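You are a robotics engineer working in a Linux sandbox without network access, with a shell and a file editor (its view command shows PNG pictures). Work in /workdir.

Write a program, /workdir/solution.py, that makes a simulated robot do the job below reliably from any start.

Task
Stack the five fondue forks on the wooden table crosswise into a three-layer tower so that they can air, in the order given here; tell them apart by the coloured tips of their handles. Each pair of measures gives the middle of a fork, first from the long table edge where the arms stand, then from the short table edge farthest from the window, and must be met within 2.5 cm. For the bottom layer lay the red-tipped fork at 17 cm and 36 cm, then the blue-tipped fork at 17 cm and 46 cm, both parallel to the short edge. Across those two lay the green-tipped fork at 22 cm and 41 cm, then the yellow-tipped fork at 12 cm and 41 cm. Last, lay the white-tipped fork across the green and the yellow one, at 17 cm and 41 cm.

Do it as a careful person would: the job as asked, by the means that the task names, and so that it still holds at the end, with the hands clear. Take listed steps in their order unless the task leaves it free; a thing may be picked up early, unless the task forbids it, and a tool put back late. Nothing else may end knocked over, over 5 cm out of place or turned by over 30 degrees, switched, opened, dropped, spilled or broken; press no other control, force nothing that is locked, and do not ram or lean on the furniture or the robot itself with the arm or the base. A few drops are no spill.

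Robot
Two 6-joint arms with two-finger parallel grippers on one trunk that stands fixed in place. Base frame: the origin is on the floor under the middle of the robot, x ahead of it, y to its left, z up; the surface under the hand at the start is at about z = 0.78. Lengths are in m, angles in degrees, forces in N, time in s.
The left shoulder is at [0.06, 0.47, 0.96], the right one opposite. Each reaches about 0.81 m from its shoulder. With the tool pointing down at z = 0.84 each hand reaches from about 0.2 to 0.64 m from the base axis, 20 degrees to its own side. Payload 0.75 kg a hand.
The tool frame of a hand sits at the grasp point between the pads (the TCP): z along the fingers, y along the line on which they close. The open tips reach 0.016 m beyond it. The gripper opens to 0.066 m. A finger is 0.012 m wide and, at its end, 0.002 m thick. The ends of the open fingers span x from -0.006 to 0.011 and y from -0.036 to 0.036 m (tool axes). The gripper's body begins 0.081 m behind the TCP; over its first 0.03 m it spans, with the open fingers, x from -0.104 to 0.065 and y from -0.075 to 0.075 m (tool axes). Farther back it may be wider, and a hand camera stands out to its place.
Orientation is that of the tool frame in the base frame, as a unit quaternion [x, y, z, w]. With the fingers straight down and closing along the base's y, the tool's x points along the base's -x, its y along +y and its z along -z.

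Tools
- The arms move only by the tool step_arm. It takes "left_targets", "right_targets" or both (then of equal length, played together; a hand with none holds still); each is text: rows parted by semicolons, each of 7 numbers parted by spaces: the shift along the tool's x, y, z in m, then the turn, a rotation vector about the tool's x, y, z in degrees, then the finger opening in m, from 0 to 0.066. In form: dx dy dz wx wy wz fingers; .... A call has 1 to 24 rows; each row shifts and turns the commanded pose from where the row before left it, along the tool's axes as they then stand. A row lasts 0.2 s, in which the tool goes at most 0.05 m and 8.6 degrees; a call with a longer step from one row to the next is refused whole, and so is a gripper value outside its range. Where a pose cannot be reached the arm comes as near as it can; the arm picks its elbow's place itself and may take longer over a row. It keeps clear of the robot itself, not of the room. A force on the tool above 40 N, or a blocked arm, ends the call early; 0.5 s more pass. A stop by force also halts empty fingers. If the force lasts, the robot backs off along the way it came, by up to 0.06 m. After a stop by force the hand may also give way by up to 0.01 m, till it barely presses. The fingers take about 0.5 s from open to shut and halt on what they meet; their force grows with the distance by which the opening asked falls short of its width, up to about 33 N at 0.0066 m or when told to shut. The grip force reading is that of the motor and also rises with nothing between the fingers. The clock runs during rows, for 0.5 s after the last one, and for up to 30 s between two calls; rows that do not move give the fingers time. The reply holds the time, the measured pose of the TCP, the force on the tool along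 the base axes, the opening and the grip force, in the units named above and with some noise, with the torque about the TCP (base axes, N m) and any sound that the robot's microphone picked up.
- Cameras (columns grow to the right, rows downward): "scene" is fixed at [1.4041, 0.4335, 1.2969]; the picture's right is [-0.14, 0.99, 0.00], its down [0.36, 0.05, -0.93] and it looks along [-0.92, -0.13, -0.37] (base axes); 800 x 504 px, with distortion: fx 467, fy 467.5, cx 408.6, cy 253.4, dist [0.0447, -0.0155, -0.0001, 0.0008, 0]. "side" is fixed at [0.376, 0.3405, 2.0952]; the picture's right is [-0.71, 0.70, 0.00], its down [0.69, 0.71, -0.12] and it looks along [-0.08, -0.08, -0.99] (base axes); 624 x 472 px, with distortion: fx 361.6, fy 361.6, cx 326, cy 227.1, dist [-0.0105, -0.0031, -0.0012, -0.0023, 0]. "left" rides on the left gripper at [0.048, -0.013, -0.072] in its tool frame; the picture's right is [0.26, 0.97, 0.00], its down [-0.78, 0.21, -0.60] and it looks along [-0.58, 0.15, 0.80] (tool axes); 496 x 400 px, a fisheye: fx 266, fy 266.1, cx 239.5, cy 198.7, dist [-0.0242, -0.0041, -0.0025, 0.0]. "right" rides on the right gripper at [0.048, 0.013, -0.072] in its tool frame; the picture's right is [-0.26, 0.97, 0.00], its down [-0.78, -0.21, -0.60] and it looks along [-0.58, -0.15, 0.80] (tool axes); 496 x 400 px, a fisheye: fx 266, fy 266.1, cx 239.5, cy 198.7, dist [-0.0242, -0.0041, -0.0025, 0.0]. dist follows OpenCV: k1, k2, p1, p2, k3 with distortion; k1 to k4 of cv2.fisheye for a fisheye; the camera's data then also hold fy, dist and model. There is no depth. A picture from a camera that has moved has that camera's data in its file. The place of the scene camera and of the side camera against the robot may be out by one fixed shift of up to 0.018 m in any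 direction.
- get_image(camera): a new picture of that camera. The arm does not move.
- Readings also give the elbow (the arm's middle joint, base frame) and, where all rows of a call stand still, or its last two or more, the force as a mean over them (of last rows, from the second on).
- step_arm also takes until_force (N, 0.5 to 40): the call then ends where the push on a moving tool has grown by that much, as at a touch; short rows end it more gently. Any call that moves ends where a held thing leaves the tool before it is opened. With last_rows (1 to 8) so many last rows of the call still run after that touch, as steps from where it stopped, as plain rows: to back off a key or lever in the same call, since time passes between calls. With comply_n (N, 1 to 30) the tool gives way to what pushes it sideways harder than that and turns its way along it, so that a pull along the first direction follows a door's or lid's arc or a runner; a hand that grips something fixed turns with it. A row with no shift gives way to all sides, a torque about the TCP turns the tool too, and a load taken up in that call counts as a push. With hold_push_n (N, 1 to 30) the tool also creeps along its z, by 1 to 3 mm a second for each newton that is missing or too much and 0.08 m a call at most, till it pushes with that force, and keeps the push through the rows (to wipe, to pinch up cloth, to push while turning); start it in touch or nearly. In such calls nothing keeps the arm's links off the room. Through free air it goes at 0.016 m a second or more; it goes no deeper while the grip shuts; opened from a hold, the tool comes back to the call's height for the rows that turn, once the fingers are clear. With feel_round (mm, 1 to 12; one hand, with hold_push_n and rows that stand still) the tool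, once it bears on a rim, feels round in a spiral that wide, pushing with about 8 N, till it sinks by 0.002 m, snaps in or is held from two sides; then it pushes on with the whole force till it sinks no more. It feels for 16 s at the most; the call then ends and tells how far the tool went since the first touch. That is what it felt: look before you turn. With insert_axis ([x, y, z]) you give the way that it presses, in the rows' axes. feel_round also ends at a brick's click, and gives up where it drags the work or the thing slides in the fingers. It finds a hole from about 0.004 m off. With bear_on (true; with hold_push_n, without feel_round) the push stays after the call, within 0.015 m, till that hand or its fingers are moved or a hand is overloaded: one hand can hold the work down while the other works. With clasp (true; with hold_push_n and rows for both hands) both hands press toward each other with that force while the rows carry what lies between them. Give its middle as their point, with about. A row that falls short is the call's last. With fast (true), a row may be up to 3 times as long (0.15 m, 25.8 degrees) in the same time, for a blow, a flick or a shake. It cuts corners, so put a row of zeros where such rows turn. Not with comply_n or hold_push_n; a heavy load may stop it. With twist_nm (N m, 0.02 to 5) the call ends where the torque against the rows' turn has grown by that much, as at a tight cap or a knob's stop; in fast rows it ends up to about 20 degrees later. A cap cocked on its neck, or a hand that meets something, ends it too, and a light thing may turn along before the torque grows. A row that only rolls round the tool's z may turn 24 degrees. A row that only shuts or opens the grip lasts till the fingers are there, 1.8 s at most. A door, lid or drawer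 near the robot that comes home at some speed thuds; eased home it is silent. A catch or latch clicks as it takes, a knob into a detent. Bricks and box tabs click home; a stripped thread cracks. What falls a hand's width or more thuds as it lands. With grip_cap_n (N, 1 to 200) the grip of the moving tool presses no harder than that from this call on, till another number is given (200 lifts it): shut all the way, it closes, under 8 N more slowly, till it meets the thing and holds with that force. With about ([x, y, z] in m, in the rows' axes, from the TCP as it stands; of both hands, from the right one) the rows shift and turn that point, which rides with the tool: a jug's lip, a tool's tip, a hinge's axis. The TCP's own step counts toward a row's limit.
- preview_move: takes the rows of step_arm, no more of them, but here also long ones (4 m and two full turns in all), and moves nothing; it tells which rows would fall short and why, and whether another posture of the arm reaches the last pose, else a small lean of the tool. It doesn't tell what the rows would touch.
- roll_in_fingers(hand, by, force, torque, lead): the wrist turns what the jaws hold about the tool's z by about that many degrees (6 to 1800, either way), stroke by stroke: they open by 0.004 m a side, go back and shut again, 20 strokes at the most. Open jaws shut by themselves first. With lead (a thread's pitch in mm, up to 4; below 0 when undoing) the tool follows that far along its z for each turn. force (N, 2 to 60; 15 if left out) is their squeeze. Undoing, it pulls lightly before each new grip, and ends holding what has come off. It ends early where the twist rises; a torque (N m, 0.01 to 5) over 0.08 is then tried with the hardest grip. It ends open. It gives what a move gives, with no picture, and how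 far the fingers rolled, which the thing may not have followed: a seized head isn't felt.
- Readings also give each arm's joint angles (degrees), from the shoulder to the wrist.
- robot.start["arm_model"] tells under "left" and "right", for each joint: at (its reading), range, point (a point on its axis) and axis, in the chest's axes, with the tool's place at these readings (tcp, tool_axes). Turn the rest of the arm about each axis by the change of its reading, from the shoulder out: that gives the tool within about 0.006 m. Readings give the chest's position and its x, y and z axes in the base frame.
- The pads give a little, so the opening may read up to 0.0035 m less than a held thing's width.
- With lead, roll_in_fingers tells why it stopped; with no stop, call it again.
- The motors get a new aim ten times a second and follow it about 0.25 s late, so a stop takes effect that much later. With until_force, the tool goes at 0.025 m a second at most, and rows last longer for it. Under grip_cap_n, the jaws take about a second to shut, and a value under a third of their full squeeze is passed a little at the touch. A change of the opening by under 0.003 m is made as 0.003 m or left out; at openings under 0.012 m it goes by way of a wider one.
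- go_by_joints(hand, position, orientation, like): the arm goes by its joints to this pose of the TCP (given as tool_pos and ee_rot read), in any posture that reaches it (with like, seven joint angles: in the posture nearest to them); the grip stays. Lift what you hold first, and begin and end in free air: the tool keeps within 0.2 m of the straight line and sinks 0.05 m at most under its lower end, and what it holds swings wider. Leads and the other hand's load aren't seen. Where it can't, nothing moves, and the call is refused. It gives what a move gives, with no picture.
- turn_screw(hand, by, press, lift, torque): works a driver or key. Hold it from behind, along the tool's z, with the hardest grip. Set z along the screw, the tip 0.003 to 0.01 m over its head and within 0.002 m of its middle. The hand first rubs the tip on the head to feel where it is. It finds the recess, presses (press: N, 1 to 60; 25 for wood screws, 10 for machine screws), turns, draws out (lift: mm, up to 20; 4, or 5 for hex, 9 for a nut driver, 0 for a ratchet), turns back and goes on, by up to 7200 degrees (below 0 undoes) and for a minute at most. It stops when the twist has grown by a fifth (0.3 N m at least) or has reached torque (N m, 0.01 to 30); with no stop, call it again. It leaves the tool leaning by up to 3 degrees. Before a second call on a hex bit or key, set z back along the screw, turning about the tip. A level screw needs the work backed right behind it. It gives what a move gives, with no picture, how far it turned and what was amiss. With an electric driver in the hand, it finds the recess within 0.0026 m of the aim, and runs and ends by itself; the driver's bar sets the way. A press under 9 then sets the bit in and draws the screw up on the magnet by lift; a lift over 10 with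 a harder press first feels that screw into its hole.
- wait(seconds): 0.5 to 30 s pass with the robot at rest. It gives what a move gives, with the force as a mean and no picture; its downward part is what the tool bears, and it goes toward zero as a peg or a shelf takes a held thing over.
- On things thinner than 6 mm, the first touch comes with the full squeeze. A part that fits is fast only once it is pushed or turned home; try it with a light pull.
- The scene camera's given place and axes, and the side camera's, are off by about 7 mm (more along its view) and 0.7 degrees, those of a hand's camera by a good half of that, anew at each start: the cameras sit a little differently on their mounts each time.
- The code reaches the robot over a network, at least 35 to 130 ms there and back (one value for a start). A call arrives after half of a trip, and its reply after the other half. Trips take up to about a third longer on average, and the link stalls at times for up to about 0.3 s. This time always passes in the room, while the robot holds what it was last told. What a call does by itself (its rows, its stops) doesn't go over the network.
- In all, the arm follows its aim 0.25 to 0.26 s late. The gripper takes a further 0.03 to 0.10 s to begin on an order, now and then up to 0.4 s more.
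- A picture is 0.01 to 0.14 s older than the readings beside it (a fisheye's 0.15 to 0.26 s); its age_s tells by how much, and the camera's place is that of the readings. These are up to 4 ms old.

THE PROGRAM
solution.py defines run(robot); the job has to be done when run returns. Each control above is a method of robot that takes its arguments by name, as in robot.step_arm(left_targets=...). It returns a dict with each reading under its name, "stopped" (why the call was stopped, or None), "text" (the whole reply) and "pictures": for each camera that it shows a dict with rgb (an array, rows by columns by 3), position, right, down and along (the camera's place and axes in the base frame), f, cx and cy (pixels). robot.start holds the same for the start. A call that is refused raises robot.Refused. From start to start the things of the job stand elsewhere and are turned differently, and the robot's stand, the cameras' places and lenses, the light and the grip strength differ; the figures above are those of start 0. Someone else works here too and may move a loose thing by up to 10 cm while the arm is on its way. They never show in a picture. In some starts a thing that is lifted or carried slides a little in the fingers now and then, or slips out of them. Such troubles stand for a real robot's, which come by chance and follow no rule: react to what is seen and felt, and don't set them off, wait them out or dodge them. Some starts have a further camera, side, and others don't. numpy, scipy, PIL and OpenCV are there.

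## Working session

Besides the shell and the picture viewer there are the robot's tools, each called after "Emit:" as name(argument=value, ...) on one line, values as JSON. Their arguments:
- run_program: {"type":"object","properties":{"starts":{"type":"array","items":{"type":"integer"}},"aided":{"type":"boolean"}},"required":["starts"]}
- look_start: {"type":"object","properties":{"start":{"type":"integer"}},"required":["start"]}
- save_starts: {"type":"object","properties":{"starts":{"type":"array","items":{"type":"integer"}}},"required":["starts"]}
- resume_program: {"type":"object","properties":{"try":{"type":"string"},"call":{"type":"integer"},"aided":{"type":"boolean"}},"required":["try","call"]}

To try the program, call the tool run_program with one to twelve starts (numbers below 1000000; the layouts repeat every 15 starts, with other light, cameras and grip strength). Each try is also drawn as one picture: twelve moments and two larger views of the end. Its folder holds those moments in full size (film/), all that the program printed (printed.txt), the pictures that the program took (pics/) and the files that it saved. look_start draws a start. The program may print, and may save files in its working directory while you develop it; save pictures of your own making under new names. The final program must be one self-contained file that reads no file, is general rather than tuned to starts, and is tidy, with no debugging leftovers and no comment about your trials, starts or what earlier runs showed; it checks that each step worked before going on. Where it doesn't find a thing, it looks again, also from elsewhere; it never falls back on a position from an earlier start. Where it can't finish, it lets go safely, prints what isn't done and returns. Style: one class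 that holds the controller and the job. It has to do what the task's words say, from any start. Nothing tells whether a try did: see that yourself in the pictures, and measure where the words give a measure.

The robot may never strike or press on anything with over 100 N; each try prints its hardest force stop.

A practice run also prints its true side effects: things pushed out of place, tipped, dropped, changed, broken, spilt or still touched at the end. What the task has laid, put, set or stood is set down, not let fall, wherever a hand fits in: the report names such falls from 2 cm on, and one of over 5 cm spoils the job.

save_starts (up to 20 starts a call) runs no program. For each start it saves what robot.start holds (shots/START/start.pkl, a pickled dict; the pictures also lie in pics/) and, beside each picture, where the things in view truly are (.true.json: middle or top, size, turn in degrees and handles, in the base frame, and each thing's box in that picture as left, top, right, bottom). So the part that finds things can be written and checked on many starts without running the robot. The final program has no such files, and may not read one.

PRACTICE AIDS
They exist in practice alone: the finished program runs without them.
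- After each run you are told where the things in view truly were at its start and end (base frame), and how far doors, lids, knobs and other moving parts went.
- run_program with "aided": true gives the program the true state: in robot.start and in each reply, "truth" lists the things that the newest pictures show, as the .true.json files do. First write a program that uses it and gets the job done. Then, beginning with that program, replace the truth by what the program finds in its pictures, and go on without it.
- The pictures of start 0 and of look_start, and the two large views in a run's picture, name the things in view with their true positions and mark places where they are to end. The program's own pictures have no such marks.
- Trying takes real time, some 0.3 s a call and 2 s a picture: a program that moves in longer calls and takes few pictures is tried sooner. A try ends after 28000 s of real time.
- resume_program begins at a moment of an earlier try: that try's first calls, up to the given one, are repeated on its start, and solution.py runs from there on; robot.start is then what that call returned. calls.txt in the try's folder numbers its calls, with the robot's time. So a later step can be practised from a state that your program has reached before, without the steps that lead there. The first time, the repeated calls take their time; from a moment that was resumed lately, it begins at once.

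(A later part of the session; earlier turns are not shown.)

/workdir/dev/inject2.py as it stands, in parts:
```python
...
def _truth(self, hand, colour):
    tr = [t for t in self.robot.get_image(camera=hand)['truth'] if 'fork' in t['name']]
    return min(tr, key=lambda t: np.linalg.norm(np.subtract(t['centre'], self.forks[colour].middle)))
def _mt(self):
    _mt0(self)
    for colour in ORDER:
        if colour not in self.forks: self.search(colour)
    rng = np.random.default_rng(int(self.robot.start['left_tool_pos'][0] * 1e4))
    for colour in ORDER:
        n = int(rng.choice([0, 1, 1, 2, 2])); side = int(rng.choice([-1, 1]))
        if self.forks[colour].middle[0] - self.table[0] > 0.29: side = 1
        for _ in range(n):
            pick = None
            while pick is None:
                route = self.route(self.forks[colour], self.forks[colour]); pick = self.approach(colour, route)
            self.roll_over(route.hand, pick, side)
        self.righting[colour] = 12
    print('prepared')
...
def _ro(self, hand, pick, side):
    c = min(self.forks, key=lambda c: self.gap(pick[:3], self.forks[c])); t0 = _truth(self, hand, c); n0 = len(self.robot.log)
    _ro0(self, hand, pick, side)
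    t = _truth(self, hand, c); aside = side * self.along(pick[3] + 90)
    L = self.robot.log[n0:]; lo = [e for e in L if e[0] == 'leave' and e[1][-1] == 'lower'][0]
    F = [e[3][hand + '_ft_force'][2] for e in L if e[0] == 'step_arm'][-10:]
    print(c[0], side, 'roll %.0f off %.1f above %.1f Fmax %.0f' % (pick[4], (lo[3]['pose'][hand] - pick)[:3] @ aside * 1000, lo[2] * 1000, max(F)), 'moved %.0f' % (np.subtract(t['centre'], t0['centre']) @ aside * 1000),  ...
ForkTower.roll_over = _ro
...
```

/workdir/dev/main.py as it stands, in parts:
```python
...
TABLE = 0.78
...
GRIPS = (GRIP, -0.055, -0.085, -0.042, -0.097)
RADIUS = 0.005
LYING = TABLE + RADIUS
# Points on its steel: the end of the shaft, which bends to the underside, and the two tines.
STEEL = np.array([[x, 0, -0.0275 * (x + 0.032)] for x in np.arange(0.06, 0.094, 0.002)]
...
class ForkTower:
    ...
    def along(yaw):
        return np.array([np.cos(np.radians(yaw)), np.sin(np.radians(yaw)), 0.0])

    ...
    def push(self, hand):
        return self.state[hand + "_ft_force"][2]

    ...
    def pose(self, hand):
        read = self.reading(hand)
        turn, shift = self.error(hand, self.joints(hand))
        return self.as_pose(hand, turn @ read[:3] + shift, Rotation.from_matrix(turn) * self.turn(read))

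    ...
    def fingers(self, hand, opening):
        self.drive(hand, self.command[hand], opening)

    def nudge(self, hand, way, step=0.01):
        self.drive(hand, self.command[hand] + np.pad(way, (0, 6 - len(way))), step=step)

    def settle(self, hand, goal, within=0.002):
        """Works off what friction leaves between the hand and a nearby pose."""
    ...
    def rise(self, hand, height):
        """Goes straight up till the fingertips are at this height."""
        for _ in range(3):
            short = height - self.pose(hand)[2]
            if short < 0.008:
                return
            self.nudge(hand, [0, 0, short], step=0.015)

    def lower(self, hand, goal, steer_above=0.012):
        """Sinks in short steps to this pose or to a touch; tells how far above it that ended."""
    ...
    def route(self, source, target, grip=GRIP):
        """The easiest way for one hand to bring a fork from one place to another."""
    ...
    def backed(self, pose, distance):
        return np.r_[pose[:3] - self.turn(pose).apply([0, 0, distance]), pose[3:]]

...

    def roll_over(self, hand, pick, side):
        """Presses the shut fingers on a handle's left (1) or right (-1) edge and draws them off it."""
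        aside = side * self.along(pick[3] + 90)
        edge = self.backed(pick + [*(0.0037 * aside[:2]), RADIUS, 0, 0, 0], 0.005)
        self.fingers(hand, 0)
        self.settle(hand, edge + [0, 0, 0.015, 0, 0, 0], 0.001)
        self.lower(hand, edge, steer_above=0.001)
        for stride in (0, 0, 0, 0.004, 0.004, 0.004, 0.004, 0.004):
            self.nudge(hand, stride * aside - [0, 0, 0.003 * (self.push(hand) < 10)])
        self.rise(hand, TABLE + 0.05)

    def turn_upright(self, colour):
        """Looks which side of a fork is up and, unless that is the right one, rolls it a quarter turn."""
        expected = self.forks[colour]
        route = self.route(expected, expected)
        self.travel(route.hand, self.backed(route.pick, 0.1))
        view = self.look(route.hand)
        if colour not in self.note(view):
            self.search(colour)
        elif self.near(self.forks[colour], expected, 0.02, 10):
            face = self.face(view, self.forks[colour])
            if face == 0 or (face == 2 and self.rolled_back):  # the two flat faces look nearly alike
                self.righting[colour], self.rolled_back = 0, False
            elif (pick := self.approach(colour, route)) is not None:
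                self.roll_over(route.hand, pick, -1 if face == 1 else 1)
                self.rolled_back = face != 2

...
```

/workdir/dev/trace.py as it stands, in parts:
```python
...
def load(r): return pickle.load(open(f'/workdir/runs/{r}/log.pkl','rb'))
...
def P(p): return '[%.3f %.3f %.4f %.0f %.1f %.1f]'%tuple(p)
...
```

Emit:
run_program(starts=[60,63,66,69], aided=true)

```text
start 60: the program ran to its end; ended at 657 s after 482 calls; force stops 2, the hardest at 40 N; side effects: none; picture: runs/014_start60/film.png
truly, at the start (base frame, m): fondue fork middle [0.386, 0.159, 0.785], turned 0.0 degrees; table edge top [0.39, 0.4, 0.78], turned 0.0 degrees; fondue fork middle [0.352, 0.209, 0.785], turned 0.0 degrees; fondue fork middle [0.435, -0.252, 0.785], turned 90.0 degrees; fondue fork middle [0.553, -0.308, 0.785], turned 90.0 degrees; fondue fork middle [0.363, 0.373, 0.785], turned 0.0 degrees; kitchen scale tare button middle [0.574, 0.045, 0.799], slid to -0.0 (shut 0.0, open 0.002); chicory leaf middle [0.546, 0.316, 0.785], turned -89.0 degrees; kitchen scale middle [0.66, 0.1, 0.789], turned -90.0 degrees; chicory leaf middle [0.6, 0.318, 0.785], turned -91.0 degrees; apple ring middle [0.672, 0.276, 0.784], turned -97.0 degrees
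truly, at the end (base frame, m): fondue fork middle [0.421, -0.092, 0.785], turned 0.0 degrees; table edge top [0.39, 0.4, 0.78], turned 0.0 degrees; fondue fork middle [0.421, 0.008, 0.785], turned 0.0 degrees; fondue fork middle [0.471, -0.041, 0.789], turned 91.0 degrees; fondue fork middle [0.37, -0.041, 0.795], turned 91.0 degrees; fondue fork middle [0.421, -0.042, 0.796], turned 0.0 degrees; chicory leaf middle [0.546, 0.316, 0.785], turned -89.0 degrees; chicory leaf middle [0.541, 0.443, 0.785], turned -90.0 degrees; chicory leaf middle [0.6, 0.318, 0.785], turned -91.0 degrees; chicory leaf middle [0.602, 0.442, 0.785], turned -91.0 degrees; flake roller crank middle [0.684, -0.39, 0.882], turned to -0.0 degrees (shut 0.0, open 360.0); apple ring middle [0.672, 0.365, 0.784], turned -96.0 degrees; apple ring middle [0.672, 0.276, 0.784], turned -97.0 degrees; apple ring middle [0.673, 0.454, 0.784], turned -114.0 degrees
truly, parts that move: kitchen scale tare button slides from 0 (shut) to 2 (open) mm: -0 at the start, -0 to -0 on the way, -0 at the end; flake roller crank turns from 0 (shut) to 360 (open) degrees: -0 at the start, -0 to -0 on the way, -0 at the end
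b 1 roll 0 off 6.3 above 0.1 Fmax 16 moved 4 0 -> 90 OK
g 1 roll 0 off 6.5 above -1.6 Fmax 15 moved 11 0 -> 90 OK
g 1 roll 0 off 2.6 above -1.0 Fmax 13 moved 21 90 -> 90 --
y 1 roll 0 off 4.7 above 0.2 Fmax 12 moved 23 0 -> 0 --
w 1 roll 0 off 4.0 above 0.1 Fmax 21 moved -2 0 -> 0 --
w 1 roll 0 off 4.6 above -0.1 Fmax 18 moved 0 0 -> 0 --
prepared
  face r 0 true 0
  face b 1 true 90
b -1 roll 0 off 3.6 above 1.2 Fmax 14 moved 9 90 -> 0 OK
  face b 0 true 0
  face g 1 true 90
Stopped with the green-tipped fork: stopped in row 2 (right hand): the force on the tool passed its limit at 40 N (the readings are from after the stop); the commanded pose is now the measured one
  face g 1 true 90
Stopped with the green-tipped fork: stopped in row 3 (right hand): the force on the tool passed its limit at 40 N (the readings are from after the stop); the commanded pose is now the measured one
  face g 0 true 0
  face y 0 true 0
  face w 0 true 0
The tower stands.

start 63: the program ran to its end; ended at 212 s after 168 calls; force stops 1, the hardest at 40 N; side effects: none; picture: runs/014_start63/film.png
truly, at the start (base frame, m): fondue fork middle [0.381, 0.12, 0.785], turned 0.0 degrees; table edge top [0.39, 0.35, 0.78], turned 0.0 degrees; fondue fork middle [0.389, 0.207, 0.785], turned 0.0 degrees; fondue fork middle [0.475, -0.334, 0.785], turned 90.0 degrees; fondue fork middle [0.531, -0.353, 0.785], turned 90.0 degrees; fondue fork middle [0.354, 0.257, 0.785], turned 0.0 degrees; kitchen scale tare button middle [0.574, -0.005, 0.799], slid to -0.0 (shut 0.0, open 0.002); chicory leaf middle [0.546, 0.266, 0.785], turned -89.0 degrees; kitchen scale middle [0.66, 0.05, 0.789], turned -90.0 degrees; chicory leaf middle [0.6, 0.268, 0.785], turned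 -91.0 degrees; flake roller crank middle [0.684, -0.44, 0.882], turned to -0.0 degrees (shut 0.0, open 360.0); apple ring middle [0.672, 0.226, 0.784], turned -97.0 degrees; chicory leaf middle [0.541, 0.393, 0.785], turned -90.0 degrees
truly, at the end (base frame, m): fondue fork middle [0.377, 0.111, 0.785], turned -10.0 degrees; table edge top [0.39, 0.35, 0.78], turned 0.0 degrees; fondue fork middle [0.39, 0.206, 0.785], turned 1.0 degrees; fondue fork middle [0.464, -0.334, 0.785], turned 93.0 degrees; fondue fork middle [0.52, -0.353, 0.785], turned 86.0 degrees; fondue fork middle [0.354, 0.257, 0.785], turned 0.0 degrees; chicory leaf middle [0.541, 0.393, 0.785], turned -90.0 degrees; chicory leaf middle [0.546, 0.266, 0.785], turned -89.0 degrees; chicory leaf middle [0.602, 0.392, 0.785], turned -91.0 degrees; chicory leaf middle [0.6, 0.268, 0.785], turned -91.0 degrees; flake roller crank middle [0.684, -0.44, 0.882], turned to -0.0 degrees (shut 0.0, open 360.0); apple ring middle [0.673, 0.404, 0.784], turned -114.0 degrees; apple ring middle [0.672, 0.315, 0.784], turned -96.0 degrees; apple ring middle [0.672, 0.226, 0.784], turned -97.0 degrees; small baking sheet middle [0.64, 0.58, 0.789], turned 90.0 degrees
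truly, parts that move: kitchen scale tare button slides from 0 (shut) to 2 (open) mm: -0 at the start, -0 to -0 on the way, -0 at the end; flake roller crank turns from 0 (shut) to 360 (open) degrees: -0 at the start, -0 to -0 on the way, -0 at the end
r -1 roll 0 off 2.8 above -1.6 Fmax 14 moved 3 0 -> 90 OK
r -1 roll 0 off 3.1 above -0.7 Fmax 14 moved 6 90 -> 180 OK
b 1 roll 0 off 6.0 above -1.2 Fmax 14 moved -1 0 -> 0 --
g 1 roll 0 off 4.9 above 1.4 Fmax 14 moved 11 0 -> 90 OK
Not done (stopped in row 3 (right hand): the force on the tool passed its limit at 40 N (the readings are from after the stop); the commanded pose is now the measured one); not laid: red, blue, green, yellow, white.

start 66: the program ran to its end; ended at 649 s after 492 calls; force stops 0; side effects: none; picture: runs/014_start66/film.png
truly, at the start (base frame, m): fondue fork middle [0.339, 0.194, 0.785], turned 0.0 degrees; table edge top [0.34, 0.4, 0.78], turned 0.0 degrees; fondue fork middle [0.326, 0.221, 0.785], turned 0.0 degrees; fondue fork middle [0.373, -0.263, 0.785], turned 90.0 degrees; fondue fork middle [0.498, -0.267, 0.785], turned 90.0 degrees; fondue fork middle [0.315, 0.36, 0.785], turned 0.0 degrees; kitchen scale tare button middle [0.524, 0.045, 0.799], slid to -0.0 (shut 0.0, open 0.002); chicory leaf middle [0.496, 0.316, 0.785], turned -89.0 degrees; kitchen scale middle [0.61, 0.1, 0.789], turned -90.0 degrees; chicory leaf middle [0.55, 0.318, 0.785], turned -91.0 degrees; apple ring middle [0.622, 0.276, 0.784], turned -97.0 degrees; chicory leaf middle [0.491, 0.443, 0.785], turned -90.0 degrees; flake roller crank middle [0.634, -0.39, 0.882], turned to -0.0 degrees (shut 0.0, open 360.0); apple ring middle [0.622, 0.365, 0.784], turned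 -96.0 degrees; chicory leaf middle [0.552, 0.442, 0.785], turned -91.0 degrees
truly, at the end (base frame, m): fondue fork middle [0.373, -0.092, 0.785], turned 0.0 degrees; table edge top [0.34, 0.4, 0.78], turned 0.0 degrees; fondue fork middle [0.374, 0.01, 0.785], turned 0.0 degrees; fondue fork middle [0.419, -0.04, 0.789], turned 90.0 degrees; fondue fork middle [0.32, -0.039, 0.795], turned 90.0 degrees; fondue fork middle [0.374, -0.042, 0.796], turned 0.0 degrees; chicory leaf middle [0.496, 0.316, 0.785], turned -89.0 degrees; chicory leaf middle [0.491, 0.443, 0.785], turned -90.0 degrees; chicory leaf middle [0.55, 0.318, 0.785], turned -91.0 degrees; chicory leaf middle [0.552, 0.442, 0.785], turned -91.0 degrees; flake roller crank middle [0.634, -0.39, 0.882], turned to -0.0 degrees (shut 0.0, open 360.0); apple ring middle [0.622, 0.365, 0.784], turned -96.0 degrees; apple ring middle [0.622, 0.276, 0.784], turned -97.0 degrees; apple ring middle [0.623, 0.454, 0.784], turned -114.0 degrees; kitchen scale tare button middle [0.524, 0.045, 0.799], slid to -0.0 (shut 0.0, open 0.002); small baking sheet middle [0.59, 0.63, 0.789], turned 90.0 degrees
truly, parts that move: kitchen scale tare button slides from 0 (shut) to 2 (open) mm: -0 at the start, -0 to -0 on the way, -0 at the end; flake roller crank turns from 0 (shut) to 360 (open) degrees: -0 at the start, -0 to -0 on the way, -0 at the end
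r -1 roll 0 off 4.0 above 4.5 Fmax 12 moved 8 0 -> 90 OK
r -1 roll 0 off 2.0 above -0.1 Fmax 17 moved 7 90 -> 180 OK
b -1 roll 0 off 3.0 above -0.5 Fmax 18 moved 10 0 -> 90 OK
g -1 roll 0 off 3.3 above 0.1 Fmax 21 moved 3 0 -> 90 OK
y 1 roll 0 off 3.6 above 0.2 Fmax 14 moved 23 0 -> 0 --
prepared
  face r 2 true 180
r 1 roll 0 off 5.9 above -1.6 Fmax 14 moved 9 180 -> 90 OK
  face r 3 true 90
r 1 roll 0 off 4.6 above -1.3 Fmax 15 moved 4 90 -> 0 OK
  face r 0 true 0
  face b 3 true 90
b 1 roll -8 off 6.1 above 0.4 Fmax 15 moved 8 90 -> 0 OK
  face b 0 true 0
  face g 3 true 90
g 1 roll 0 off 4.4 above 1.0 Fmax 12 moved 7 90 -> 0 OK
  face g 0 true 0
  face y 0 true 0
  face w 0 true 0
The tower stands.

start 69: the program ran to its end; ended at 753 s after 571 calls; force stops 0; side effects: none; picture: runs/014_start69/film.png
truly, at the start (base frame, m): fondue fork middle [0.405, 0.191, 0.785], turned 0.0 degrees; table edge top [0.44, 0.45, 0.78], turned 0.0 degrees; fondue fork middle [0.433, 0.262, 0.785], turned 0.0 degrees; fondue fork middle [0.495, -0.27, 0.785], turned 90.0 degrees; fondue fork middle [0.55, -0.216, 0.785], turned 90.0 degrees; fondue fork middle [0.438, 0.308, 0.785], turned 0.0 degrees; kitchen scale tare button middle [0.624, 0.095, 0.799], slid to -0.0 (shut 0.0, open 0.002); chicory leaf middle [0.596, 0.366, 0.785], turned -89.0 degrees; kitchen scale middle [0.71, 0.15, 0.789], turned -90.0 degrees; chicory leaf middle [0.65, 0.368, 0.785], turned -91.0 degrees
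truly, at the end (base frame, m): fondue fork middle [0.477, -0.042, 0.785], turned 0.0 degrees; table edge top [0.44, 0.45, 0.78], turned 0.0 degrees; fondue fork middle [0.476, 0.06, 0.785], turned 0.0 degrees; fondue fork middle [0.523, 0.011, 0.789], turned 90.0 degrees; fondue fork middle [0.422, 0.011, 0.795], turned 90.0 degrees; fondue fork middle [0.477, 0.01, 0.796], turned 0.0 degrees; chicory leaf middle [0.596, 0.366, 0.785], turned -89.0 degrees; chicory leaf middle [0.591, 0.493, 0.785], turned -90.0 degrees; chicory leaf middle [0.65, 0.368, 0.785], turned -91.0 degrees; chicory leaf middle [0.652, 0.492, 0.785], turned -91.0 degrees; flake roller crank middle [0.734, -0.34, 0.882], turned to -0.0 degrees (shut 0.0, open 360.0)
truly, parts that move: kitchen scale tare button slides from 0 (shut) to 2 (open) mm: -0 at the start, -0 to -0 on the way, -0 at the end; flake roller crank turns from 0 (shut) to 360 (open) degrees: -0 at the start, -0 to -0 on the way, -0 at the end
r -1 roll 0 off 4.7 above 3.5 Fmax 13 moved 0 0 -> 0 --
b -1 roll 0 off 3.9 above -1.2 Fmax 13 moved 9 0 -> 90 OK
b -1 roll 0 off 2.8 above -0.2 Fmax 17 moved 4 90 -> 180 OK
g 1 roll 0 off 3.4 above 0.2 Fmax 15 moved 21 0 -> 0 --
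y 1 roll 0 off 4.3 above 0.1 Fmax 12 moved 22 0 -> 0 --
y 1 roll 0 off 3.5 above -0.1 Fmax 13 moved 23 0 -> 0 --
w -1 roll 0 off 2.8 above -0.9 Fmax 18 moved 12 0 -> 90 OK
prepared
  face r 0 true 0
  face b 2 true 180
b 1 roll 0 off 4.1 above -1.3 Fmax 15 moved 13 180 -> 90 OK
  face b 3 true 90
b 1 roll 0 off 5.0 above -0.2 Fmax 13 moved 9 90 -> 0 OK
  face b 0 true 0
  face g 0 true 0
  face y 0 true 0
  face w 3 true 90
w 1 roll 0 off 4.1 above -0.0 Fmax 18 moved 6 90 -> 0 OK
  face w 2 true 0
The tower stands.
```

```bash
cd /workdir/dev; cp main_v6.py ../solution.py; export OMP_NUM_THREADS=1; cat > t16.py <<'EOF'
from trace import *
for run in sys.argv[1:]:
    L=load(run)
    for i,e in enumerate(L):
        if e[0]=='step_arm' and e[3]['stopped'] and 'force' in e[3]['stopped']:
            h=list(e[2])[0].split('_')[0]; out=[]
            for f in L[max(i-75,1):i+2]:
                if f[0]=='step_arm': r=f[3]
                if f[0]=='leave' and f[1][-1]=='drive':
                    p=f[3]['pose'][h]; out.append('  %s %s lag %s F %s'%(f[1][-2],P(p),((p-f[3]['command'][h])[:3]*1000).round(0),r[h+'_ft_force']))
            print(run,e[3]['time_s'],e[1]); print('\n'.join(out[-11:])); print('  stop',e[3][h+'_ft_force'])
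EOF
python t16.py 014_start60 014_start63
```

```text
014_start60 424.6 ['advance', 'drive']
  lower [0.414 -0.328 0.7979 94 -0.3 -0.3] lag [-1. -0.  2.] F [5.6, 3.0, 4.2]
  lower [0.414 -0.328 0.7967 94 -0.5 -0.4] lag [-0.  0.  4.] F [4.1, 2.3, 4.6]
  lower [0.413 -0.328 0.7944 94 -0.5 -0.5] lag [0. 0. 4.] F [3.2, 1.0, 5.6]
  lower [0.413 -0.328 0.7916 94 -0.7 -0.5] lag [0. 0. 4.] F [6.3, 1.2, 7.1]
  lower [0.411 -0.329 0.7916 94 -0.3 -0.3] lag [-1. -1. -1.] F [5.3, 2.6, 0.2]
  advance [0.411 -0.329 0.7914 94 -0.3 -0.3] lag [-1. -1.  2.] F [5.3, 2.9, 3.5]
  advance [0.412 -0.328 0.7910 94 -0.6 -0.4] lag [-1. -0.  5.] F [4.1, 0.3, 6.5]
  advance [0.412 -0.328 0.7882 94 -0.7 -0.5] lag [-0. -0.  5.] F [2.8, 0.7, 7.0]
  advance [0.413 -0.329 0.7831 94 -0.3 -0.3] lag [-4. -2.  3.] F [-14.9, -4.8, 7.6]
  advance [0.413 -0.329 0.7828 94 0.1 -0.4] lag [-8. -2.  6.] F [-23.1, -8.2, 18.1]
  advance [0.413 -0.329 0.7827 94 0.8 -0.3] lag [-11.  -2.   6.] F [-30.9, -9.3, 22.7]
  stop [3.5, 1.4, 0.5]
014_start60 468.0 ['advance', 'drive']
  lower [0.392 -0.329 0.7979 88 -0.8 -0.2] lag [ 1. -2.  2.] F [3.7, 1.5, 5.3]
  lower [0.391 -0.329 0.7954 88 -0.8 -0.2] lag [ 0. -2.  2.] F [2.8, 0.9, 6.0]
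  lower [0.392 -0.329 0.7941 88 -1.0 -0.2] lag [ 1. -2.  4.] F [1.4, 1.5, 8.7]
  lower [0.394 -0.329 0.7937 88 -1.6 -0.5] lag [ 3. -2.  6.] F [2.1, 1.5, 11.7]
  lower [0.391 -0.330 0.7942 88 -0.6 -0.1] lag [-1. -3. -2.] F [7.9, 3.6, 1.5]
  advance [0.390 -0.330 0.7942 88 -0.6 -0.1] lag [-1. -3.  1.] F [4.5, 2.3, 6.8]
  advance [0.392 -0.330 0.7940 88 -1.0 -0.2] lag [ 1. -3.  3.] F [0.0, -0.6, 9.3]
  advance [0.392 -0.331 0.7899 88 -1.0 -0.2] lag [ 1. -4.  2.] F [3.3, 1.2, 6.2]
  advance [0.391 -0.332 0.7861 88 -0.6 -0.1] lag [-4. -5.  1.] F [-6.5, -2.5, 6.3]
  advance [0.392 -0.332 0.7832 88 -0.4 0.0] lag [-7. -5.  2.] F [-14.1, -5.3, 7.9]
  advance [0.393 -0.333 0.7829 88 0.3 0.2] lag [-10.  -5.   4.] F [-25.9, -8.7, 19.8]
  stop [1.7, 1.4, 5.3]
014_start63 202.5 ['measure_table', 'drive']
  lower [0.540 -0.424 0.8001 89 0.1 -0.0] lag [3. 4. 8.] F [0.6, 0.0, 5.9]
  lower [0.541 -0.424 0.7976 89 -0.0 -0.0] lag [5. 4. 8.] F [5.0, 0.5, 5.8]
  lower [0.540 -0.425 0.7946 89 -0.2 0.0] lag [5. 4. 8.] F [6.7, 2.0, 6.6]
  lower [0.540 -0.424 0.7932 89 -0.5 -0.1] lag [ 6.  5. 10.] F [5.4, -0.1, 6.1]
  lower [0.541 -0.425 0.7918 89 -0.8 -0.1] lag [ 6.  4. 12.] F [5.2, 0.1, 8.4]
  lower [0.538 -0.424 0.7916 89 0.1 0.0] lag [4. 4. 3.] F [0.3, -0.9, 2.5]
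  measure_table [0.538 -0.425 0.7915 89 0.1 0.0] lag [3. 4. 6.] F [3.9, 0.7, 5.6]
  measure_table [0.538 -0.425 0.7909 89 -0.1 0.0] lag [4. 4. 8.] F [-3.3, -1.0, 5.6]
  measure_table [0.539 -0.425 0.7886 89 -0.2 0.0] lag [5. 4. 9.] F [3.0, -0.3, 7.4]
  measure_table [0.540 -0.425 0.7864 89 -0.2 0.0] lag [ 2.  4. 10.] F [-16.6, -1.6, 9.8]
  measure_table [0.541 -0.425 0.7862 89 0.4 0.1] lag [-1.  4. 13.] F [-30.0, -3.6, 18.6]
  stop [-4.4, 0.6, -0.6]
```

```bash
cd /workdir/dev; export OMP_NUM_THREADS=1; cat > t17.py <<'EOF'
from trace import *
for run in sys.argv[1:]:
    L=load(run); res=[l.strip() for l in open(f'/workdir/runs/{run}/printed.txt') if 'Fmax' in l]; cur=[]; out=[]
    for e in L[1:]:
        if e[0]=='step_arm':
            r=e[3]; h=list(e[2])[0].split('_')[0]
            if r['stopped']: cur=[]
        if e[0]=='leave' and e[1][-1]=='drive' and e[1][-2] in('advance','measure_table'):
            F=r[h+'_ft_force']; cur.append('%.0f:%.0f/%.0f'%((e[3]['pose'][h][2]-0.795)*1000,np.hypot(*F[:2]),F[2]))
        if e[0]=='enter' and e[1][-1]=='rise' and cur: out.append(cur); cur=[]
    for c,l in zip(out,res): print(l[:4],l[-2:],l.split('moved')[1].split()[0],' '.join(c))
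EOF
python t17.py 014_start60 014_start63 014_start66 014_start69
```

```text
b 1  OK 4 0:1/8 -0:4/16 -0:0/5 -5:6/6 -7:4/6 -10:7/16 -10:18/9 -10:18/14
g 1  OK 11 -2:3/4 -2:3/8 -2:6/15 -2:10/14 -2:17/11 -5:4/6 -8:5/6 -11:5/5
g 1  -- 21 -1:4/7 -1:7/13 -1:6/13 -1:15/9 -1:16/13 -1:17/12 -1:18/12 -1:18/12
y 1  -- 23 -0:2/2 -0:7/5 -1:6/5 -3:18/10 -3:21/9 -3:22/12 -3:21/12 -3:21/11
w 1  -- -2 0:6/5 -0:5/13 -0:5/13 -0:6/21 -1:5/7 -5:5/7 -7:4/8 -10:6/13
w 1  -- 0 -0:2/6 -0:3/18 -0:3/17 -0:6/15 -1:5/7 -3:5/7 -8:5/8 -10:6/17
b -1 OK 9 1:2/5 1:3/11 1:2/12 1:14/13 -3:9/4 -6:14/3 -9:13/4 -10:23/14
r -1 OK 3 -2:3/6 -2:4/8 -2:3/14 -2:16/12 -8:12/4 -12:18/4 -12:23/10 -12:21/10
r -1 OK 6 -1:4/5 -1:5/9 -1:1/14 -1:10/12 -8:16/2 -12:14/5 -12:20/9 -12:24/14
b 1  -- -1 -1:2/6 -1:4/12 -1:4/11 -1:11/14 -4:5/5 -6:5/6 -9:6/5 -11:8/13
g 1  OK 11 1:5/6 1:6/10 1:5/11 1:14/12 1:18/8 1:13/14 -4:6/6 -9:6/4
r -1 OK 8 4:5/2 4:6/4 3:3/5 -1:8/5 -5:9/5 -10:13/4 -11:22/10 -11:23/12
r -1 OK 7 -0:2/4 -0:1/10 -0:2/9 -0:11/15 -6:8/2 -10:14/4 -11:23/13 -11:27/17
b -1 OK 10 -1:4/6 -1:2/11 -1:2/12 -1:12/11 -5:10/4 -8:12/4 -10:13/5 -11:26/18
g -1 OK 3 0:6/5 0:5/11 -0:4/11 0:9/8 -6:10/4 -10:13/6 -10:26/16 -10:31/21
y 1  -- 23 0:4/6 0:3/9 -0:3/14 0:12/12 -0:18/10 -0:17/12 -0:18/11 -0:18/11
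r 1  OK 9 -2:10/4 -2:8/8 -2:14/11 -2:14/14 -6:2/5 -10:8/4 -12:18/8 -12:22/7
r 1  OK 4 -1:3/6 -1:6/8 -1:3/15 -1:11/13 -2:11/14 -11:8/3 -12:20/5 -12:23/6
b 1  OK 8 0:3/10 0:1/15 0:1/15 0:8/14 -2:5/6 -5:4/6 -8:5/7 -10:8/13
g 1  OK 7 1:1/5 1:1/11 1:1/12 1:11/12 1:10/11 -2:4/3 -5:4/4 -8:5/3
r -1 -- 0 3:4/4 3:4/4 2:3/6 -2:5/6 -7:13/4 -9:13/4 -12:15/7 -12:22/13
b -1 OK 9 -1:6/7 -1:2/13 -1:3/12 -1:10/11 -6:9/4 -10:14/3 -12:17/10 -12:15/9
b -1 OK 4 -0:1/5 -0:3/10 -1:1/15 -1:9/12 -7:11/4 -10:12/5 -12:15/8 -12:22/17
g 1  -- 21 0:3/6 0:1/8 -0:3/15 -1:14/13 -0:19/12 -0:20/11 0:19/11 -0:20/11
y 1  -- 22 0:11/5 -0:5/8 -0:1/11 -0:19/12 -0:24/10 -0:23/12 -0:23/12 -0:22/12
y 1  -- 23 -0:5/5 -0:3/9 -0:4/13 -0:19/11 -0:22/9 -0:22/12 -0:21/12 -0:22/13
w -1 OK 12 -1:4/10 -1:4/11 -1:3/11 -1:10/9 -5:9/4 -9:12/5 -11:14/8 -11:24/18
b 1  OK 13 -1:2/6 -1:1/13 -1:0/13 -2:9/15 -2:14/13 -3:4/7 -6:4/5 -10:3/7
b 1  OK 9 -0:3/5 -0:2/12 -0:2/11 -1:12/13 -2:3/4 -4:3/8 -7:3/6 -10:3/6
w 1  OK 6 -0:3/8 -0:2/15 -0:1/15 -0:7/18 -3:2/7 -6:3/7 -8:4/7 -11:4/10
```

```bash
cd /workdir/dev; python - <<'EOF'
s=open('main.py').read()
def rep(a,b):
    global s
    assert s.count(a)==1,(s.count(a),a)
    s=s.replace(a,b)
a=s.index('    def roll_over(self'); b=s.index('    def turn_upright(self')
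s=s[:a]+'''    def roll_over(self, hand, pick, offset):
        """Presses the shut fingers on a handle, this far left of its middle, and draws them off over its edge."""
        aside = np.sign(offset) * self.along(pick[3] + 90)
        edge = self.backed(pick + [*(abs(offset) * aside[:2]), RADIUS, 0, 0, 0], 0.005)
        self.fingers(hand, 0)
        self.settle(hand, edge + [0, 0, 0.015, 0, 0, 0], 0.001)
        self.lower(hand, edge, steer_above=0.001)
        for stride in (0, 0, 0, 0.004, 0.004, 0.004, 0.004, 0.004):
            self.nudge(hand, stride * aside - [0, 0, 0.003 * (self.push(hand) < 10)])
            if self.pose(hand)[2] < edge[2] - 0.007 or np.hypot(*self.state[hand + "_ft_force"][:2]) > 19:
                break
        self.rise(hand, TABLE + 0.05)

'''+s[b:]
rep('''                self.roll_over(route.hand, pick, -1 if face == 1 else 1)
''','''                offset = EDGES[self.righting[colour] % len(EDGES)]
                self.roll_over(route.hand, pick, -offset if face == 1 else offset)
''')
rep('''RADIUS = 0.005
''','''RADIUS = 0.005
EDGES = (0.0025, 0.0058, 0.0042)  # how far off a handle's middle it is pressed to roll it, tried in turn
''')
open('main.py','w').write(s)
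s=open('inject2.py').read()
rep('''            self.roll_over(route.hand, pick, side)
''','''            try: self.roll_over(route.hand, pick, side * 0.0045)
            except InterruptedError as e: print('STOP', e); self.rise(route.hand, 0.83)
''')
rep('''    t = _truth(self, hand, c); aside = side * self.along(pick[3] + 90)''','''    t = _truth(self, hand, c); aside = np.sign(side) * self.along(pick[3] + 90)''')
rep('''print(c[0], side, 'roll''','''print(c[0], round(side * 1000, 1), 'roll''')
rep('[0, 1, 1, 2, 2]','[1, 1, 2, 2, 2]')
open('inject2.py','w').write(s)
EOF
awk 'length>120' main.py; cat main.py inject2.py tail0.py > ../solution.py
```

```text
(no output)
```

Emit:
run_program(starts=[61,63,67,70], aided=true)

```text
start 61: the program ran to its end; ended at 871 s after 721 calls; force stops 0; side effects: none; picture: runs/015_start61/film.png
truly, at the start (base frame, m): fondue fork middle [0.376, 0.069, 0.785], turned 0.0 degrees; table edge top [0.39, 0.35, 0.78], turned 0.0 degrees; fondue fork middle [0.359, 0.166, 0.785], turned 0.0 degrees; fondue fork middle [0.432, -0.391, 0.785], turned 90.0 degrees; fondue fork middle [0.558, -0.352, 0.785], turned 90.0 degrees; fondue fork middle [0.391, 0.217, 0.785], turned 0.0 degrees; flake roller crank middle [0.684, -0.44, 0.882], turned to -0.0 degrees (shut 0.0, open 360.0); kitchen scale tare button middle [0.574, -0.005, 0.799], slid to -0.0 (shut 0.0, open 0.002); chicory leaf middle [0.546, 0.266, 0.785], turned -89.0 degrees; chicory leaf middle [0.6, 0.268, 0.785], turned -91.0 degrees; kitchen scale middle [0.66, 0.05, 0.789], turned -90.0 degrees; muesli bowl middle [0.78, -0.388, 0.808], turned 180.0 degrees; apple ring middle [0.672, 0.226, 0.784], turned -97.0 degrees; chicory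 leaf middle [0.541, 0.393, 0.785], turned -90.0 degrees
truly, at the end (base frame, m): fondue fork middle [0.425, -0.143, 0.785], turned 0.0 degrees; table edge top [0.39, 0.35, 0.78], turned 0.0 degrees; fondue fork middle [0.426, -0.044, 0.785], turned 0.0 degrees; fondue fork middle [0.473, -0.093, 0.789], turned 90.0 degrees; fondue fork middle [0.372, -0.094, 0.792], turned 89.0 degrees; fondue fork middle [0.421, -0.096, 0.798], turned 0.0 degrees; chicory leaf middle [0.541, 0.393, 0.785], turned -90.0 degrees; chicory leaf middle [0.546, 0.266, 0.785], turned -89.0 degrees; chicory leaf middle [0.602, 0.392, 0.785], turned -91.0 degrees; chicory leaf middle [0.6, 0.268, 0.785], turned -91.0 degrees; flake roller crank middle [0.684, -0.44, 0.882], turned to -0.0 degrees (shut 0.0, open 360.0); apple ring middle [0.673, 0.404, 0.784], turned -114.0 degrees; apple ring middle [0.672, 0.315, 0.784], turned -96.0 degrees; apple ring middle [0.672, 0.226, 0.784], turned -97.0 degrees; small baking sheet middle [0.64, 0.58, 0.789], turned 90.0 degrees
truly, parts that move: flake roller crank turns from 0 (shut) to 360 (open) degrees: -0 at the start, -0 to -0 on the way, -0 at the end; kitchen scale tare button slides from 0 (shut) to 2 (open) mm: -0 at the start, -0 to -0 on the way, -0 at the end
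r 4.5 roll 0 off 4.7 above 1.1 Fmax 15 moved 9 0 -> 90 OK
r 4.5 roll 0 off 5.9 above 1.8 Fmax 11 moved -2 90 -> 90 --
b -4.5 roll 0 off 5.0 above -4.6 Fmax 12 moved 5 0 -> 90 OK
b -4.5 roll 0 off 4.3 above 1.7 Fmax 13 moved 9 90 -> 180 OK
g 4.5 roll 0 off 5.4 above -1.0 Fmax 16 moved 9 0 -> 90 OK
g 4.5 roll 0 off 5.5 above 0.0 Fmax 13 moved 10 90 -> 180 OK
y 4.5 roll 0 off 4.9 above -1.9 Fmax 11 moved 7 0 -> 90 OK
y 4.5 roll 0 off 4.6 above -0.5 Fmax 13 moved 5 90 -> 180 OK
w 4.5 roll 0 off 5.9 above 1.0 Fmax 15 moved 11 0 -> 90 OK
prepared
  face r 1 true 90
r -4.2 roll 0 off 5.5 above 2.3 Fmax 10 moved -3 90 -> 0 OK
  face r 0 true 0
  face b 2 true 180
b 4.2 roll -4 off 5.4 above 1.2 Fmax 13 moved -2 180 -> 180 --
  face b 2 true 180
b 5.8 roll -2 off 7.6 above -3.8 Fmax 7 moved 0 180 -> 180 --
  face b 2 true 180
b 2.5 roll -2 off 2.5 above 1.0 Fmax 15 moved 20 180 -> 180 --
  face b 2 true 180
b 4.2 roll 0 off 5.4 above 0.9 Fmax 12 moved 11 180 -> 90 OK
  face b 3 true 90
b 2.5 roll 0 off 2.0 above -2.5 Fmax 10 moved 1 90 -> 0 OK
  face b 0 true 0
  face g 2 true 180
g 4.2 roll 0 off 4.6 above -0.8 Fmax 16 moved 10 180 -> 90 OK
  face g 3 true 90
g 5.8 roll 0 off 6.7 above -0.1 Fmax 16 moved 6 90 -> 0 OK
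  face g 0 true 0
  face y 0 true 180
  face w 1 true 90
w -4.2 roll 0 off 4.1 above 2.0 Fmax 14 moved 0 90 -> 0 OK
  face w 0 true 0
The tower stands.

start 63: the program ran to its end; ended at 836 s after 681 calls; force stops 0; side effects: none; picture: runs/015_start63/film.png
truly, at the start (base frame, m): fondue fork middle [0.381, 0.12, 0.785], turned 0.0 degrees; table edge top [0.39, 0.35, 0.78], turned 0.0 degrees; fondue fork middle [0.389, 0.207, 0.785], turned 0.0 degrees; fondue fork middle [0.475, -0.334, 0.785], turned 90.0 degrees; fondue fork middle [0.531, -0.353, 0.785], turned 90.0 degrees; fondue fork middle [0.354, 0.257, 0.785], turned 0.0 degrees; kitchen scale tare button middle [0.574, -0.005, 0.799], slid to -0.0 (shut 0.0, open 0.002); chicory leaf middle [0.546, 0.266, 0.785], turned -89.0 degrees; kitchen scale middle [0.66, 0.05, 0.789], turned -90.0 degrees; chicory leaf middle [0.6, 0.268, 0.785], turned -91.0 degrees; flake roller crank middle [0.684, -0.44, 0.882], turned to -0.0 degrees (shut 0.0, open 360.0); apple ring middle [0.672, 0.226, 0.784], turned -97.0 degrees; chicory leaf middle [0.541, 0.393, 0.785], turned -90.0 degrees
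truly, at the end (base frame, m): fondue fork middle [0.424, -0.147, 0.785], turned 0.0 degrees; table edge top [0.39, 0.35, 0.78], turned 0.0 degrees; fondue fork middle [0.423, -0.047, 0.785], turned 0.0 degrees; fondue fork middle [0.47, -0.091, 0.789], turned 89.0 degrees; fondue fork middle [0.371, -0.091, 0.795], turned 90.0 degrees; fondue fork middle [0.423, -0.096, 0.796], turned -2.0 degrees; chicory leaf middle [0.541, 0.393, 0.785], turned -90.0 degrees; chicory leaf middle [0.546, 0.266, 0.785], turned -89.0 degrees; chicory leaf middle [0.602, 0.392, 0.785], turned -91.0 degrees; chicory leaf middle [0.6, 0.268, 0.785], turned -91.0 degrees; flake roller crank middle [0.684, -0.44, 0.882], turned to -0.0 degrees (shut 0.0, open 360.0); apple ring middle [0.672, 0.315, 0.784], turned -96.0 degrees; apple ring middle [0.673, 0.404, 0.784], turned -114.0 degrees; apple ring middle [0.672, 0.226, 0.784], turned -97.0 degrees; small baking sheet middle [0.64, 0.58, 0.789], turned 90.0 degrees
truly, parts that move: kitchen scale tare button slides from 0 (shut) to 2 (open) mm: -0 at the start, -0 to -0 on the way, -0 at the end; flake roller crank turns from 0 (shut) to 360 (open) degrees: -0 at the start, -0 to -0 on the way, -0 at the end
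r -4.5 roll 0 off 4.1 above -1.4 Fmax 10 moved 3 0 -> 90 OK
r -4.5 roll 0 off 3.5 above -0.5 Fmax 12 moved 6 90 -> 180 OK
b 4.5 roll 0 off 6.0 above -0.8 Fmax 13 moved -1 0 -> 0 --
b 4.5 roll 0 off 5.0 above -0.8 Fmax 13 moved -2 0 -> 0 --
g 4.5 roll 0 off 4.4 above 1.3 Fmax 16 moved 0 0 -> 0 --
g 4.5 roll 0 off 6.4 above 1.5 Fmax 12 moved 7 0 -> 90 OK
y -4.5 roll 0 off 4.7 above -2.7 Fmax 6 moved -4 0 -> 0 --
y -4.5 roll 0 off 4.9 above -4.5 Fmax 9 moved -6 0 -> 0 --
w -4.5 roll 0 off 3.6 above -0.7 Fmax 14 moved -3 0 -> 0 --
prepared
  face r 2 true 180
r 4.2 roll 0 off 6.2 above -1.7 Fmax 17 moved 10 180 -> 90 OK
  face r 3 true 90
r 5.8 roll 0 off 7.4 above -2.6 Fmax 6 moved -1 90 -> 90 --
  face r 3 true 90
r 2.5 roll 0 off 4.6 above -0.4 Fmax 15 moved 7 90 -> 0 OK
  face r 0 true 0
  face b 0 true 0
Stopped with the blue-tipped fork: stopped in row 2 (left hand): the held thing left the tool; the commanded pose is now the measured one
  face b 3 true 90
b 4.2 roll 0 off 4.2 above 3.1 Fmax 12 moved -2 90 -> 0 OK
  face b 2 true 0
  face g 1 true 90
g -4.2 roll 0 off 4.1 above -3.0 Fmax 11 moved 2 90 -> 90 --
  face g 1 true 90
g -5.8 roll 0 off 4.5 above -3.2 Fmax 8 moved 1 90 -> 90 --
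  face g 1 true 90
g -2.5 roll 0 off 2.8 above 1.9 Fmax 10 moved 2 90 -> 0 OK
  face g 0 true 0
  face y 0 true 0
  face w 0 true 0
The tower stands.

start 67: the program ran to its end; ended at 727 s after 559 calls; force stops 0; side effects: none; picture: runs/015_start67/film.png
truly, at the start (base frame, m): fondue fork middle [0.364, 0.176, 0.785], turned 0.0 degrees; table edge top [0.39, 0.4, 0.78], turned 0.0 degrees; fondue fork middle [0.386, 0.268, 0.785], turned 0.0 degrees; fondue fork middle [0.411, -0.361, 0.785], turned 90.0 degrees; fondue fork middle [0.469, -0.349, 0.785], turned 90.0 degrees; fondue fork middle [0.345, 0.318, 0.785], turned 0.0 degrees; flake roller crank middle [0.684, -0.39, 0.882], turned to -0.0 degrees (shut 0.0, open 360.0); kitchen scale tare button middle [0.574, 0.045, 0.799], slid to -0.0 (shut 0.0, open 0.002); chicory leaf middle [0.546, 0.316, 0.785], turned -89.0 degrees; chicory leaf middle [0.6, 0.318, 0.785], turned -91.0 degrees; kitchen scale middle [0.66, 0.1, 0.789], turned -90.0 degrees; muesli bowl middle [0.78, -0.338, 0.808], turned 180.0 degrees; apple ring middle [0.672, 0.276, 0.784], turned -97.0 degrees; chicory leaf middle [0.541, 0.443, 0.785], turned -90.0 degrees
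truly, at the end (base frame, m): fondue fork middle [0.421, -0.097, 0.785], turned -2.0 degrees; table edge top [0.39, 0.4, 0.78], turned 0.0 degrees; fondue fork middle [0.421, 0.011, 0.785], turned -2.0 degrees; fondue fork middle [0.469, -0.04, 0.789], turned 90.0 degrees; fondue fork middle [0.368, -0.038, 0.795], turned 90.0 degrees; fondue fork middle [0.422, -0.043, 0.796], turned -2.0 degrees; chicory leaf middle [0.546, 0.316, 0.785], turned -89.0 degrees; chicory leaf middle [0.541, 0.443, 0.785], turned -90.0 degrees; chicory leaf middle [0.6, 0.318, 0.785], turned -91.0 degrees; chicory leaf middle [0.602, 0.442, 0.785], turned -91.0 degrees; flake roller crank middle [0.684, -0.39, 0.882], turned to -0.0 degrees (shut 0.0, open 360.0); apple ring middle [0.672, 0.365, 0.784], turned -96.0 degrees; apple ring middle [0.672, 0.276, 0.784], turned -97.0 degrees; apple ring middle [0.673, 0.454, 0.784], turned -114.0 degrees
truly, parts that move: flake roller crank turns from 0 (shut) to 360 (open) degrees: -0 at the start, -0 to -0 on the way, -0 at the end; kitchen scale tare button slides from 0 (shut) to 2 (open) mm: -0 at the start, -0 to -0 on the way, -0 at the end
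r -4.5 roll 0 off 4.0 above 0.1 Fmax 15 moved 15 0 -> 0 --
r -4.5 roll 0 off 4.3 above -0.0 Fmax 13 moved 7 0 -> 90 OK
b 4.5 roll 0 off 5.9 above -1.7 Fmax 8 moved -1 0 -> 0 --
g -4.5 roll 0 off 3.8 above 0.0 Fmax 12 moved 8 0 -> 90 OK
g -4.5 roll 0 off 3.8 above 1.0 Fmax 15 moved 6 90 -> 180 OK
y 4.5 roll 0 off 4.6 above 0.3 Fmax 10 moved -2 0 -> 0 --
w -4.5 roll 0 off 3.1 above 0.2 Fmax 13 moved 14 0 -> 0 --
prepared
  face r 3 true 90
r 4.2 roll 0 off 5.1 above -2.1 Fmax 6 moved -1 90 -> 90 --
  face r 3 true 90
r 5.8 roll 0 off 7.1 above -5.0 Fmax 8 moved 0 90 -> 90 --
  face r 3 true 90
r 2.5 roll 0 off 3.8 above 1.1 Fmax 12 moved 9 90 -> 0 OK
  face r 0 true 0
  face b 0 true 0
  face g 2 true 180
g 5.8 roll 0 off 5.7 above 0.4 Fmax 9 moved 4 180 -> 90 OK
  face g 3 true 90
g 2.5 roll 0 off 2.2 above 1.6 Fmax 14 moved 8 90 -> 0 OK
  face g 0 true 0
  face y 0 true 0
  face w 0 true 0
The tower stands.

start 70: the program ran to its end; ended at 1345 s after 1116 calls; force stops 0; side effects: none; picture: runs/015_start70/film.png
truly, at the start (base frame, m): fondue fork middle [0.391, 0.218, 0.785], turned 0.0 degrees; table edge top [0.39, 0.45, 0.78], turned 0.0 degrees; fondue fork middle [0.417, 0.242, 0.785], turned 0.0 degrees; fondue fork middle [0.459, -0.286, 0.785], turned 90.0 degrees; fondue fork middle [0.549, -0.287, 0.785], turned 90.0 degrees; fondue fork middle [0.424, 0.275, 0.785], turned 0.0 degrees; flake roller crank middle [0.684, -0.34, 0.882], turned to -0.0 degrees (shut 0.0, open 360.0); kitchen scale tare button middle [0.574, 0.095, 0.799], slid to -0.0 (shut 0.0, open 0.002); chicory leaf middle [0.546, 0.366, 0.785], turned -89.0 degrees; kitchen scale middle [0.66, 0.15, 0.789], turned -90.0 degrees
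truly, at the end (base frame, m): fondue fork middle [0.425, -0.043, 0.785], turned 0.0 degrees; table edge top [0.39, 0.45, 0.78], turned 0.0 degrees; fondue fork middle [0.421, 0.06, 0.785], turned 0.0 degrees; fondue fork middle [0.47, 0.013, 0.789], turned 90.0 degrees; fondue fork middle [0.368, 0.011, 0.795], turned 90.0 degrees; fondue fork middle [0.421, 0.009, 0.796], turned 0.0 degrees; chicory leaf middle [0.546, 0.366, 0.785], turned -89.0 degrees; chicory leaf middle [0.541, 0.493, 0.785], turned -90.0 degrees; chicory leaf middle [0.6, 0.368, 0.785], turned -91.0 degrees; chicory leaf middle [0.602, 0.492, 0.785], turned -91.0 degrees; flake roller crank middle [0.684, -0.34, 0.882], turned to -0.0 degrees (shut 0.0, open 360.0); apple ring middle [0.672, 0.326, 0.784], turned -97.0 degrees; kitchen scale tare button middle [0.574, 0.095, 0.799], slid to -0.0 (shut 0.0, open 0.002); apple ring middle [0.672, 0.415, 0.784], turned -96.0 degrees; apple ring middle [0.673, 0.504, 0.784], turned -114.0 degrees
truly, parts that move: flake roller crank turns from 0 (shut) to 360 (open) degrees: -0 at the start, -0 to -0 on the way, -0 at the end; kitchen scale tare button slides from 0 (shut) to 2 (open) mm: -0 at the start, -0 to -0 on the way, -0 at the end
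r 4.5 roll 0 off 6.0 above -0.1 Fmax 17 moved 9 0 -> 90 OK
b -4.5 roll 0 off 3.1 above 0.3 Fmax 15 moved 3 0 -> 90 OK
b -4.5 roll 0 off 4.6 above 1.1 Fmax 15 moved 2 90 -> 180 OK
g 4.5 roll 0 off 6.1 above 0.5 Fmax 17 moved 10 0 -> 90 OK
g 4.5 roll 0 off 7.3 above 1.6 Fmax 13 moved 10 90 -> 180 OK
y 4.5 roll 0 off 4.2 above 0.4 Fmax 12 moved -1 0 -> 0 --
y 4.5 roll 0 off 5.1 above 0.6 Fmax 13 moved 9 0 -> 90 OK
w -4.5 roll 0 off 4.0 above 0.1 Fmax 12 moved 11 0 -> 90 OK
w -4.5 roll 0 off 4.8 above 1.0 Fmax 12 moved 5 90 -> 180 OK
prepared
  face r 1 true 90
r -5.8 roll 0 off 5.8 above 0.3 Fmax 10 moved 6 90 -> 0 OK
  face r 0 true 0
  face b 2 true 180
b 5.8 roll 0 off 6.8 above -5.0 Fmax 7 moved -1 180 -> 180 --
  face b 2 true 180
b 2.5 roll 0 off 2.8 above -0.0 Fmax 13 moved 9 180 -> 90 OK
  face b 3 true 90
b 4.2 roll 0 off 6.3 above 0.9 Fmax 12 moved 9 90 -> 0 OK
  face b 0 true 0
  face g 2 true 180
g 4.2 roll 0 off 5.2 above 0.7 Fmax 14 moved 22 180 -> 180 --
  face g 2 true 180
g 2.5 roll 0 off 2.6 above 0.4 Fmax 15 moved 19 180 -> 180 --
  face g 2 true 180
g 4.2 roll 0 off 5.0 above 0.5 Fmax 16 moved 10 180 -> 90 OK
  face g 3 true 90
g 5.8 roll 0 off 9.1 above -2.9 Fmax 8 moved -1 90 -> 90 --
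  face g 3 true 90
g 2.5 roll 0 off 3.9 above 1.5 Fmax 14 moved 20 90 -> 90 --
  face g 3 true 90
g 4.2 roll 0 off 5.1 above 1.6 Fmax 13 moved 12 90 -> 90 --
  face g 3 true 90
g 2.5 roll 0 off 2.8 above 1.6 Fmax 12 moved 21 90 -> 90 --
  face g 3 true 90
g 5.8 roll 0 off 7.8 above 1.5 Fmax 16 moved 7 90 -> 0 OK
  face y 1 true 90
y -4.2 roll 0 off 4.6 above -2.7 Fmax 7 moved 2 90 -> 90 --
  face y 1 true 90
y -5.8 roll 0 off 5.2 above -3.1 Fmax 7 moved 2 90 -> 90 --
  face y 1 true 90
y -2.5 roll 0 off 2.7 above 1.5 Fmax 11 moved -2 90 -> 0 OK
  face y 1 true 0
y -4.2 roll 0 off 5.4 above 0.1 Fmax 11 moved 7 0 -> 90 OK
  face y 3 true 90
y 2.5 roll 0 off 4.3 above 1.6 Fmax 14 moved 6 90 -> 0 OK
  face y 0 true 0
  face w 2 true 180
w 4.2 roll 0 off 5.2 above -0.1 Fmax 17 moved 3 180 -> 90 OK
  face w 3 true 90
w 5.8 roll 0 off 7.0 above -4.4 Fmax 7 moved 0 90 -> 90 --
  face w 3 true 90
w 2.5 roll 0 off 2.7 above 1.0 Fmax 15 moved 9 90 -> 0 OK
  face w 0 true 0
The tower stands.
```

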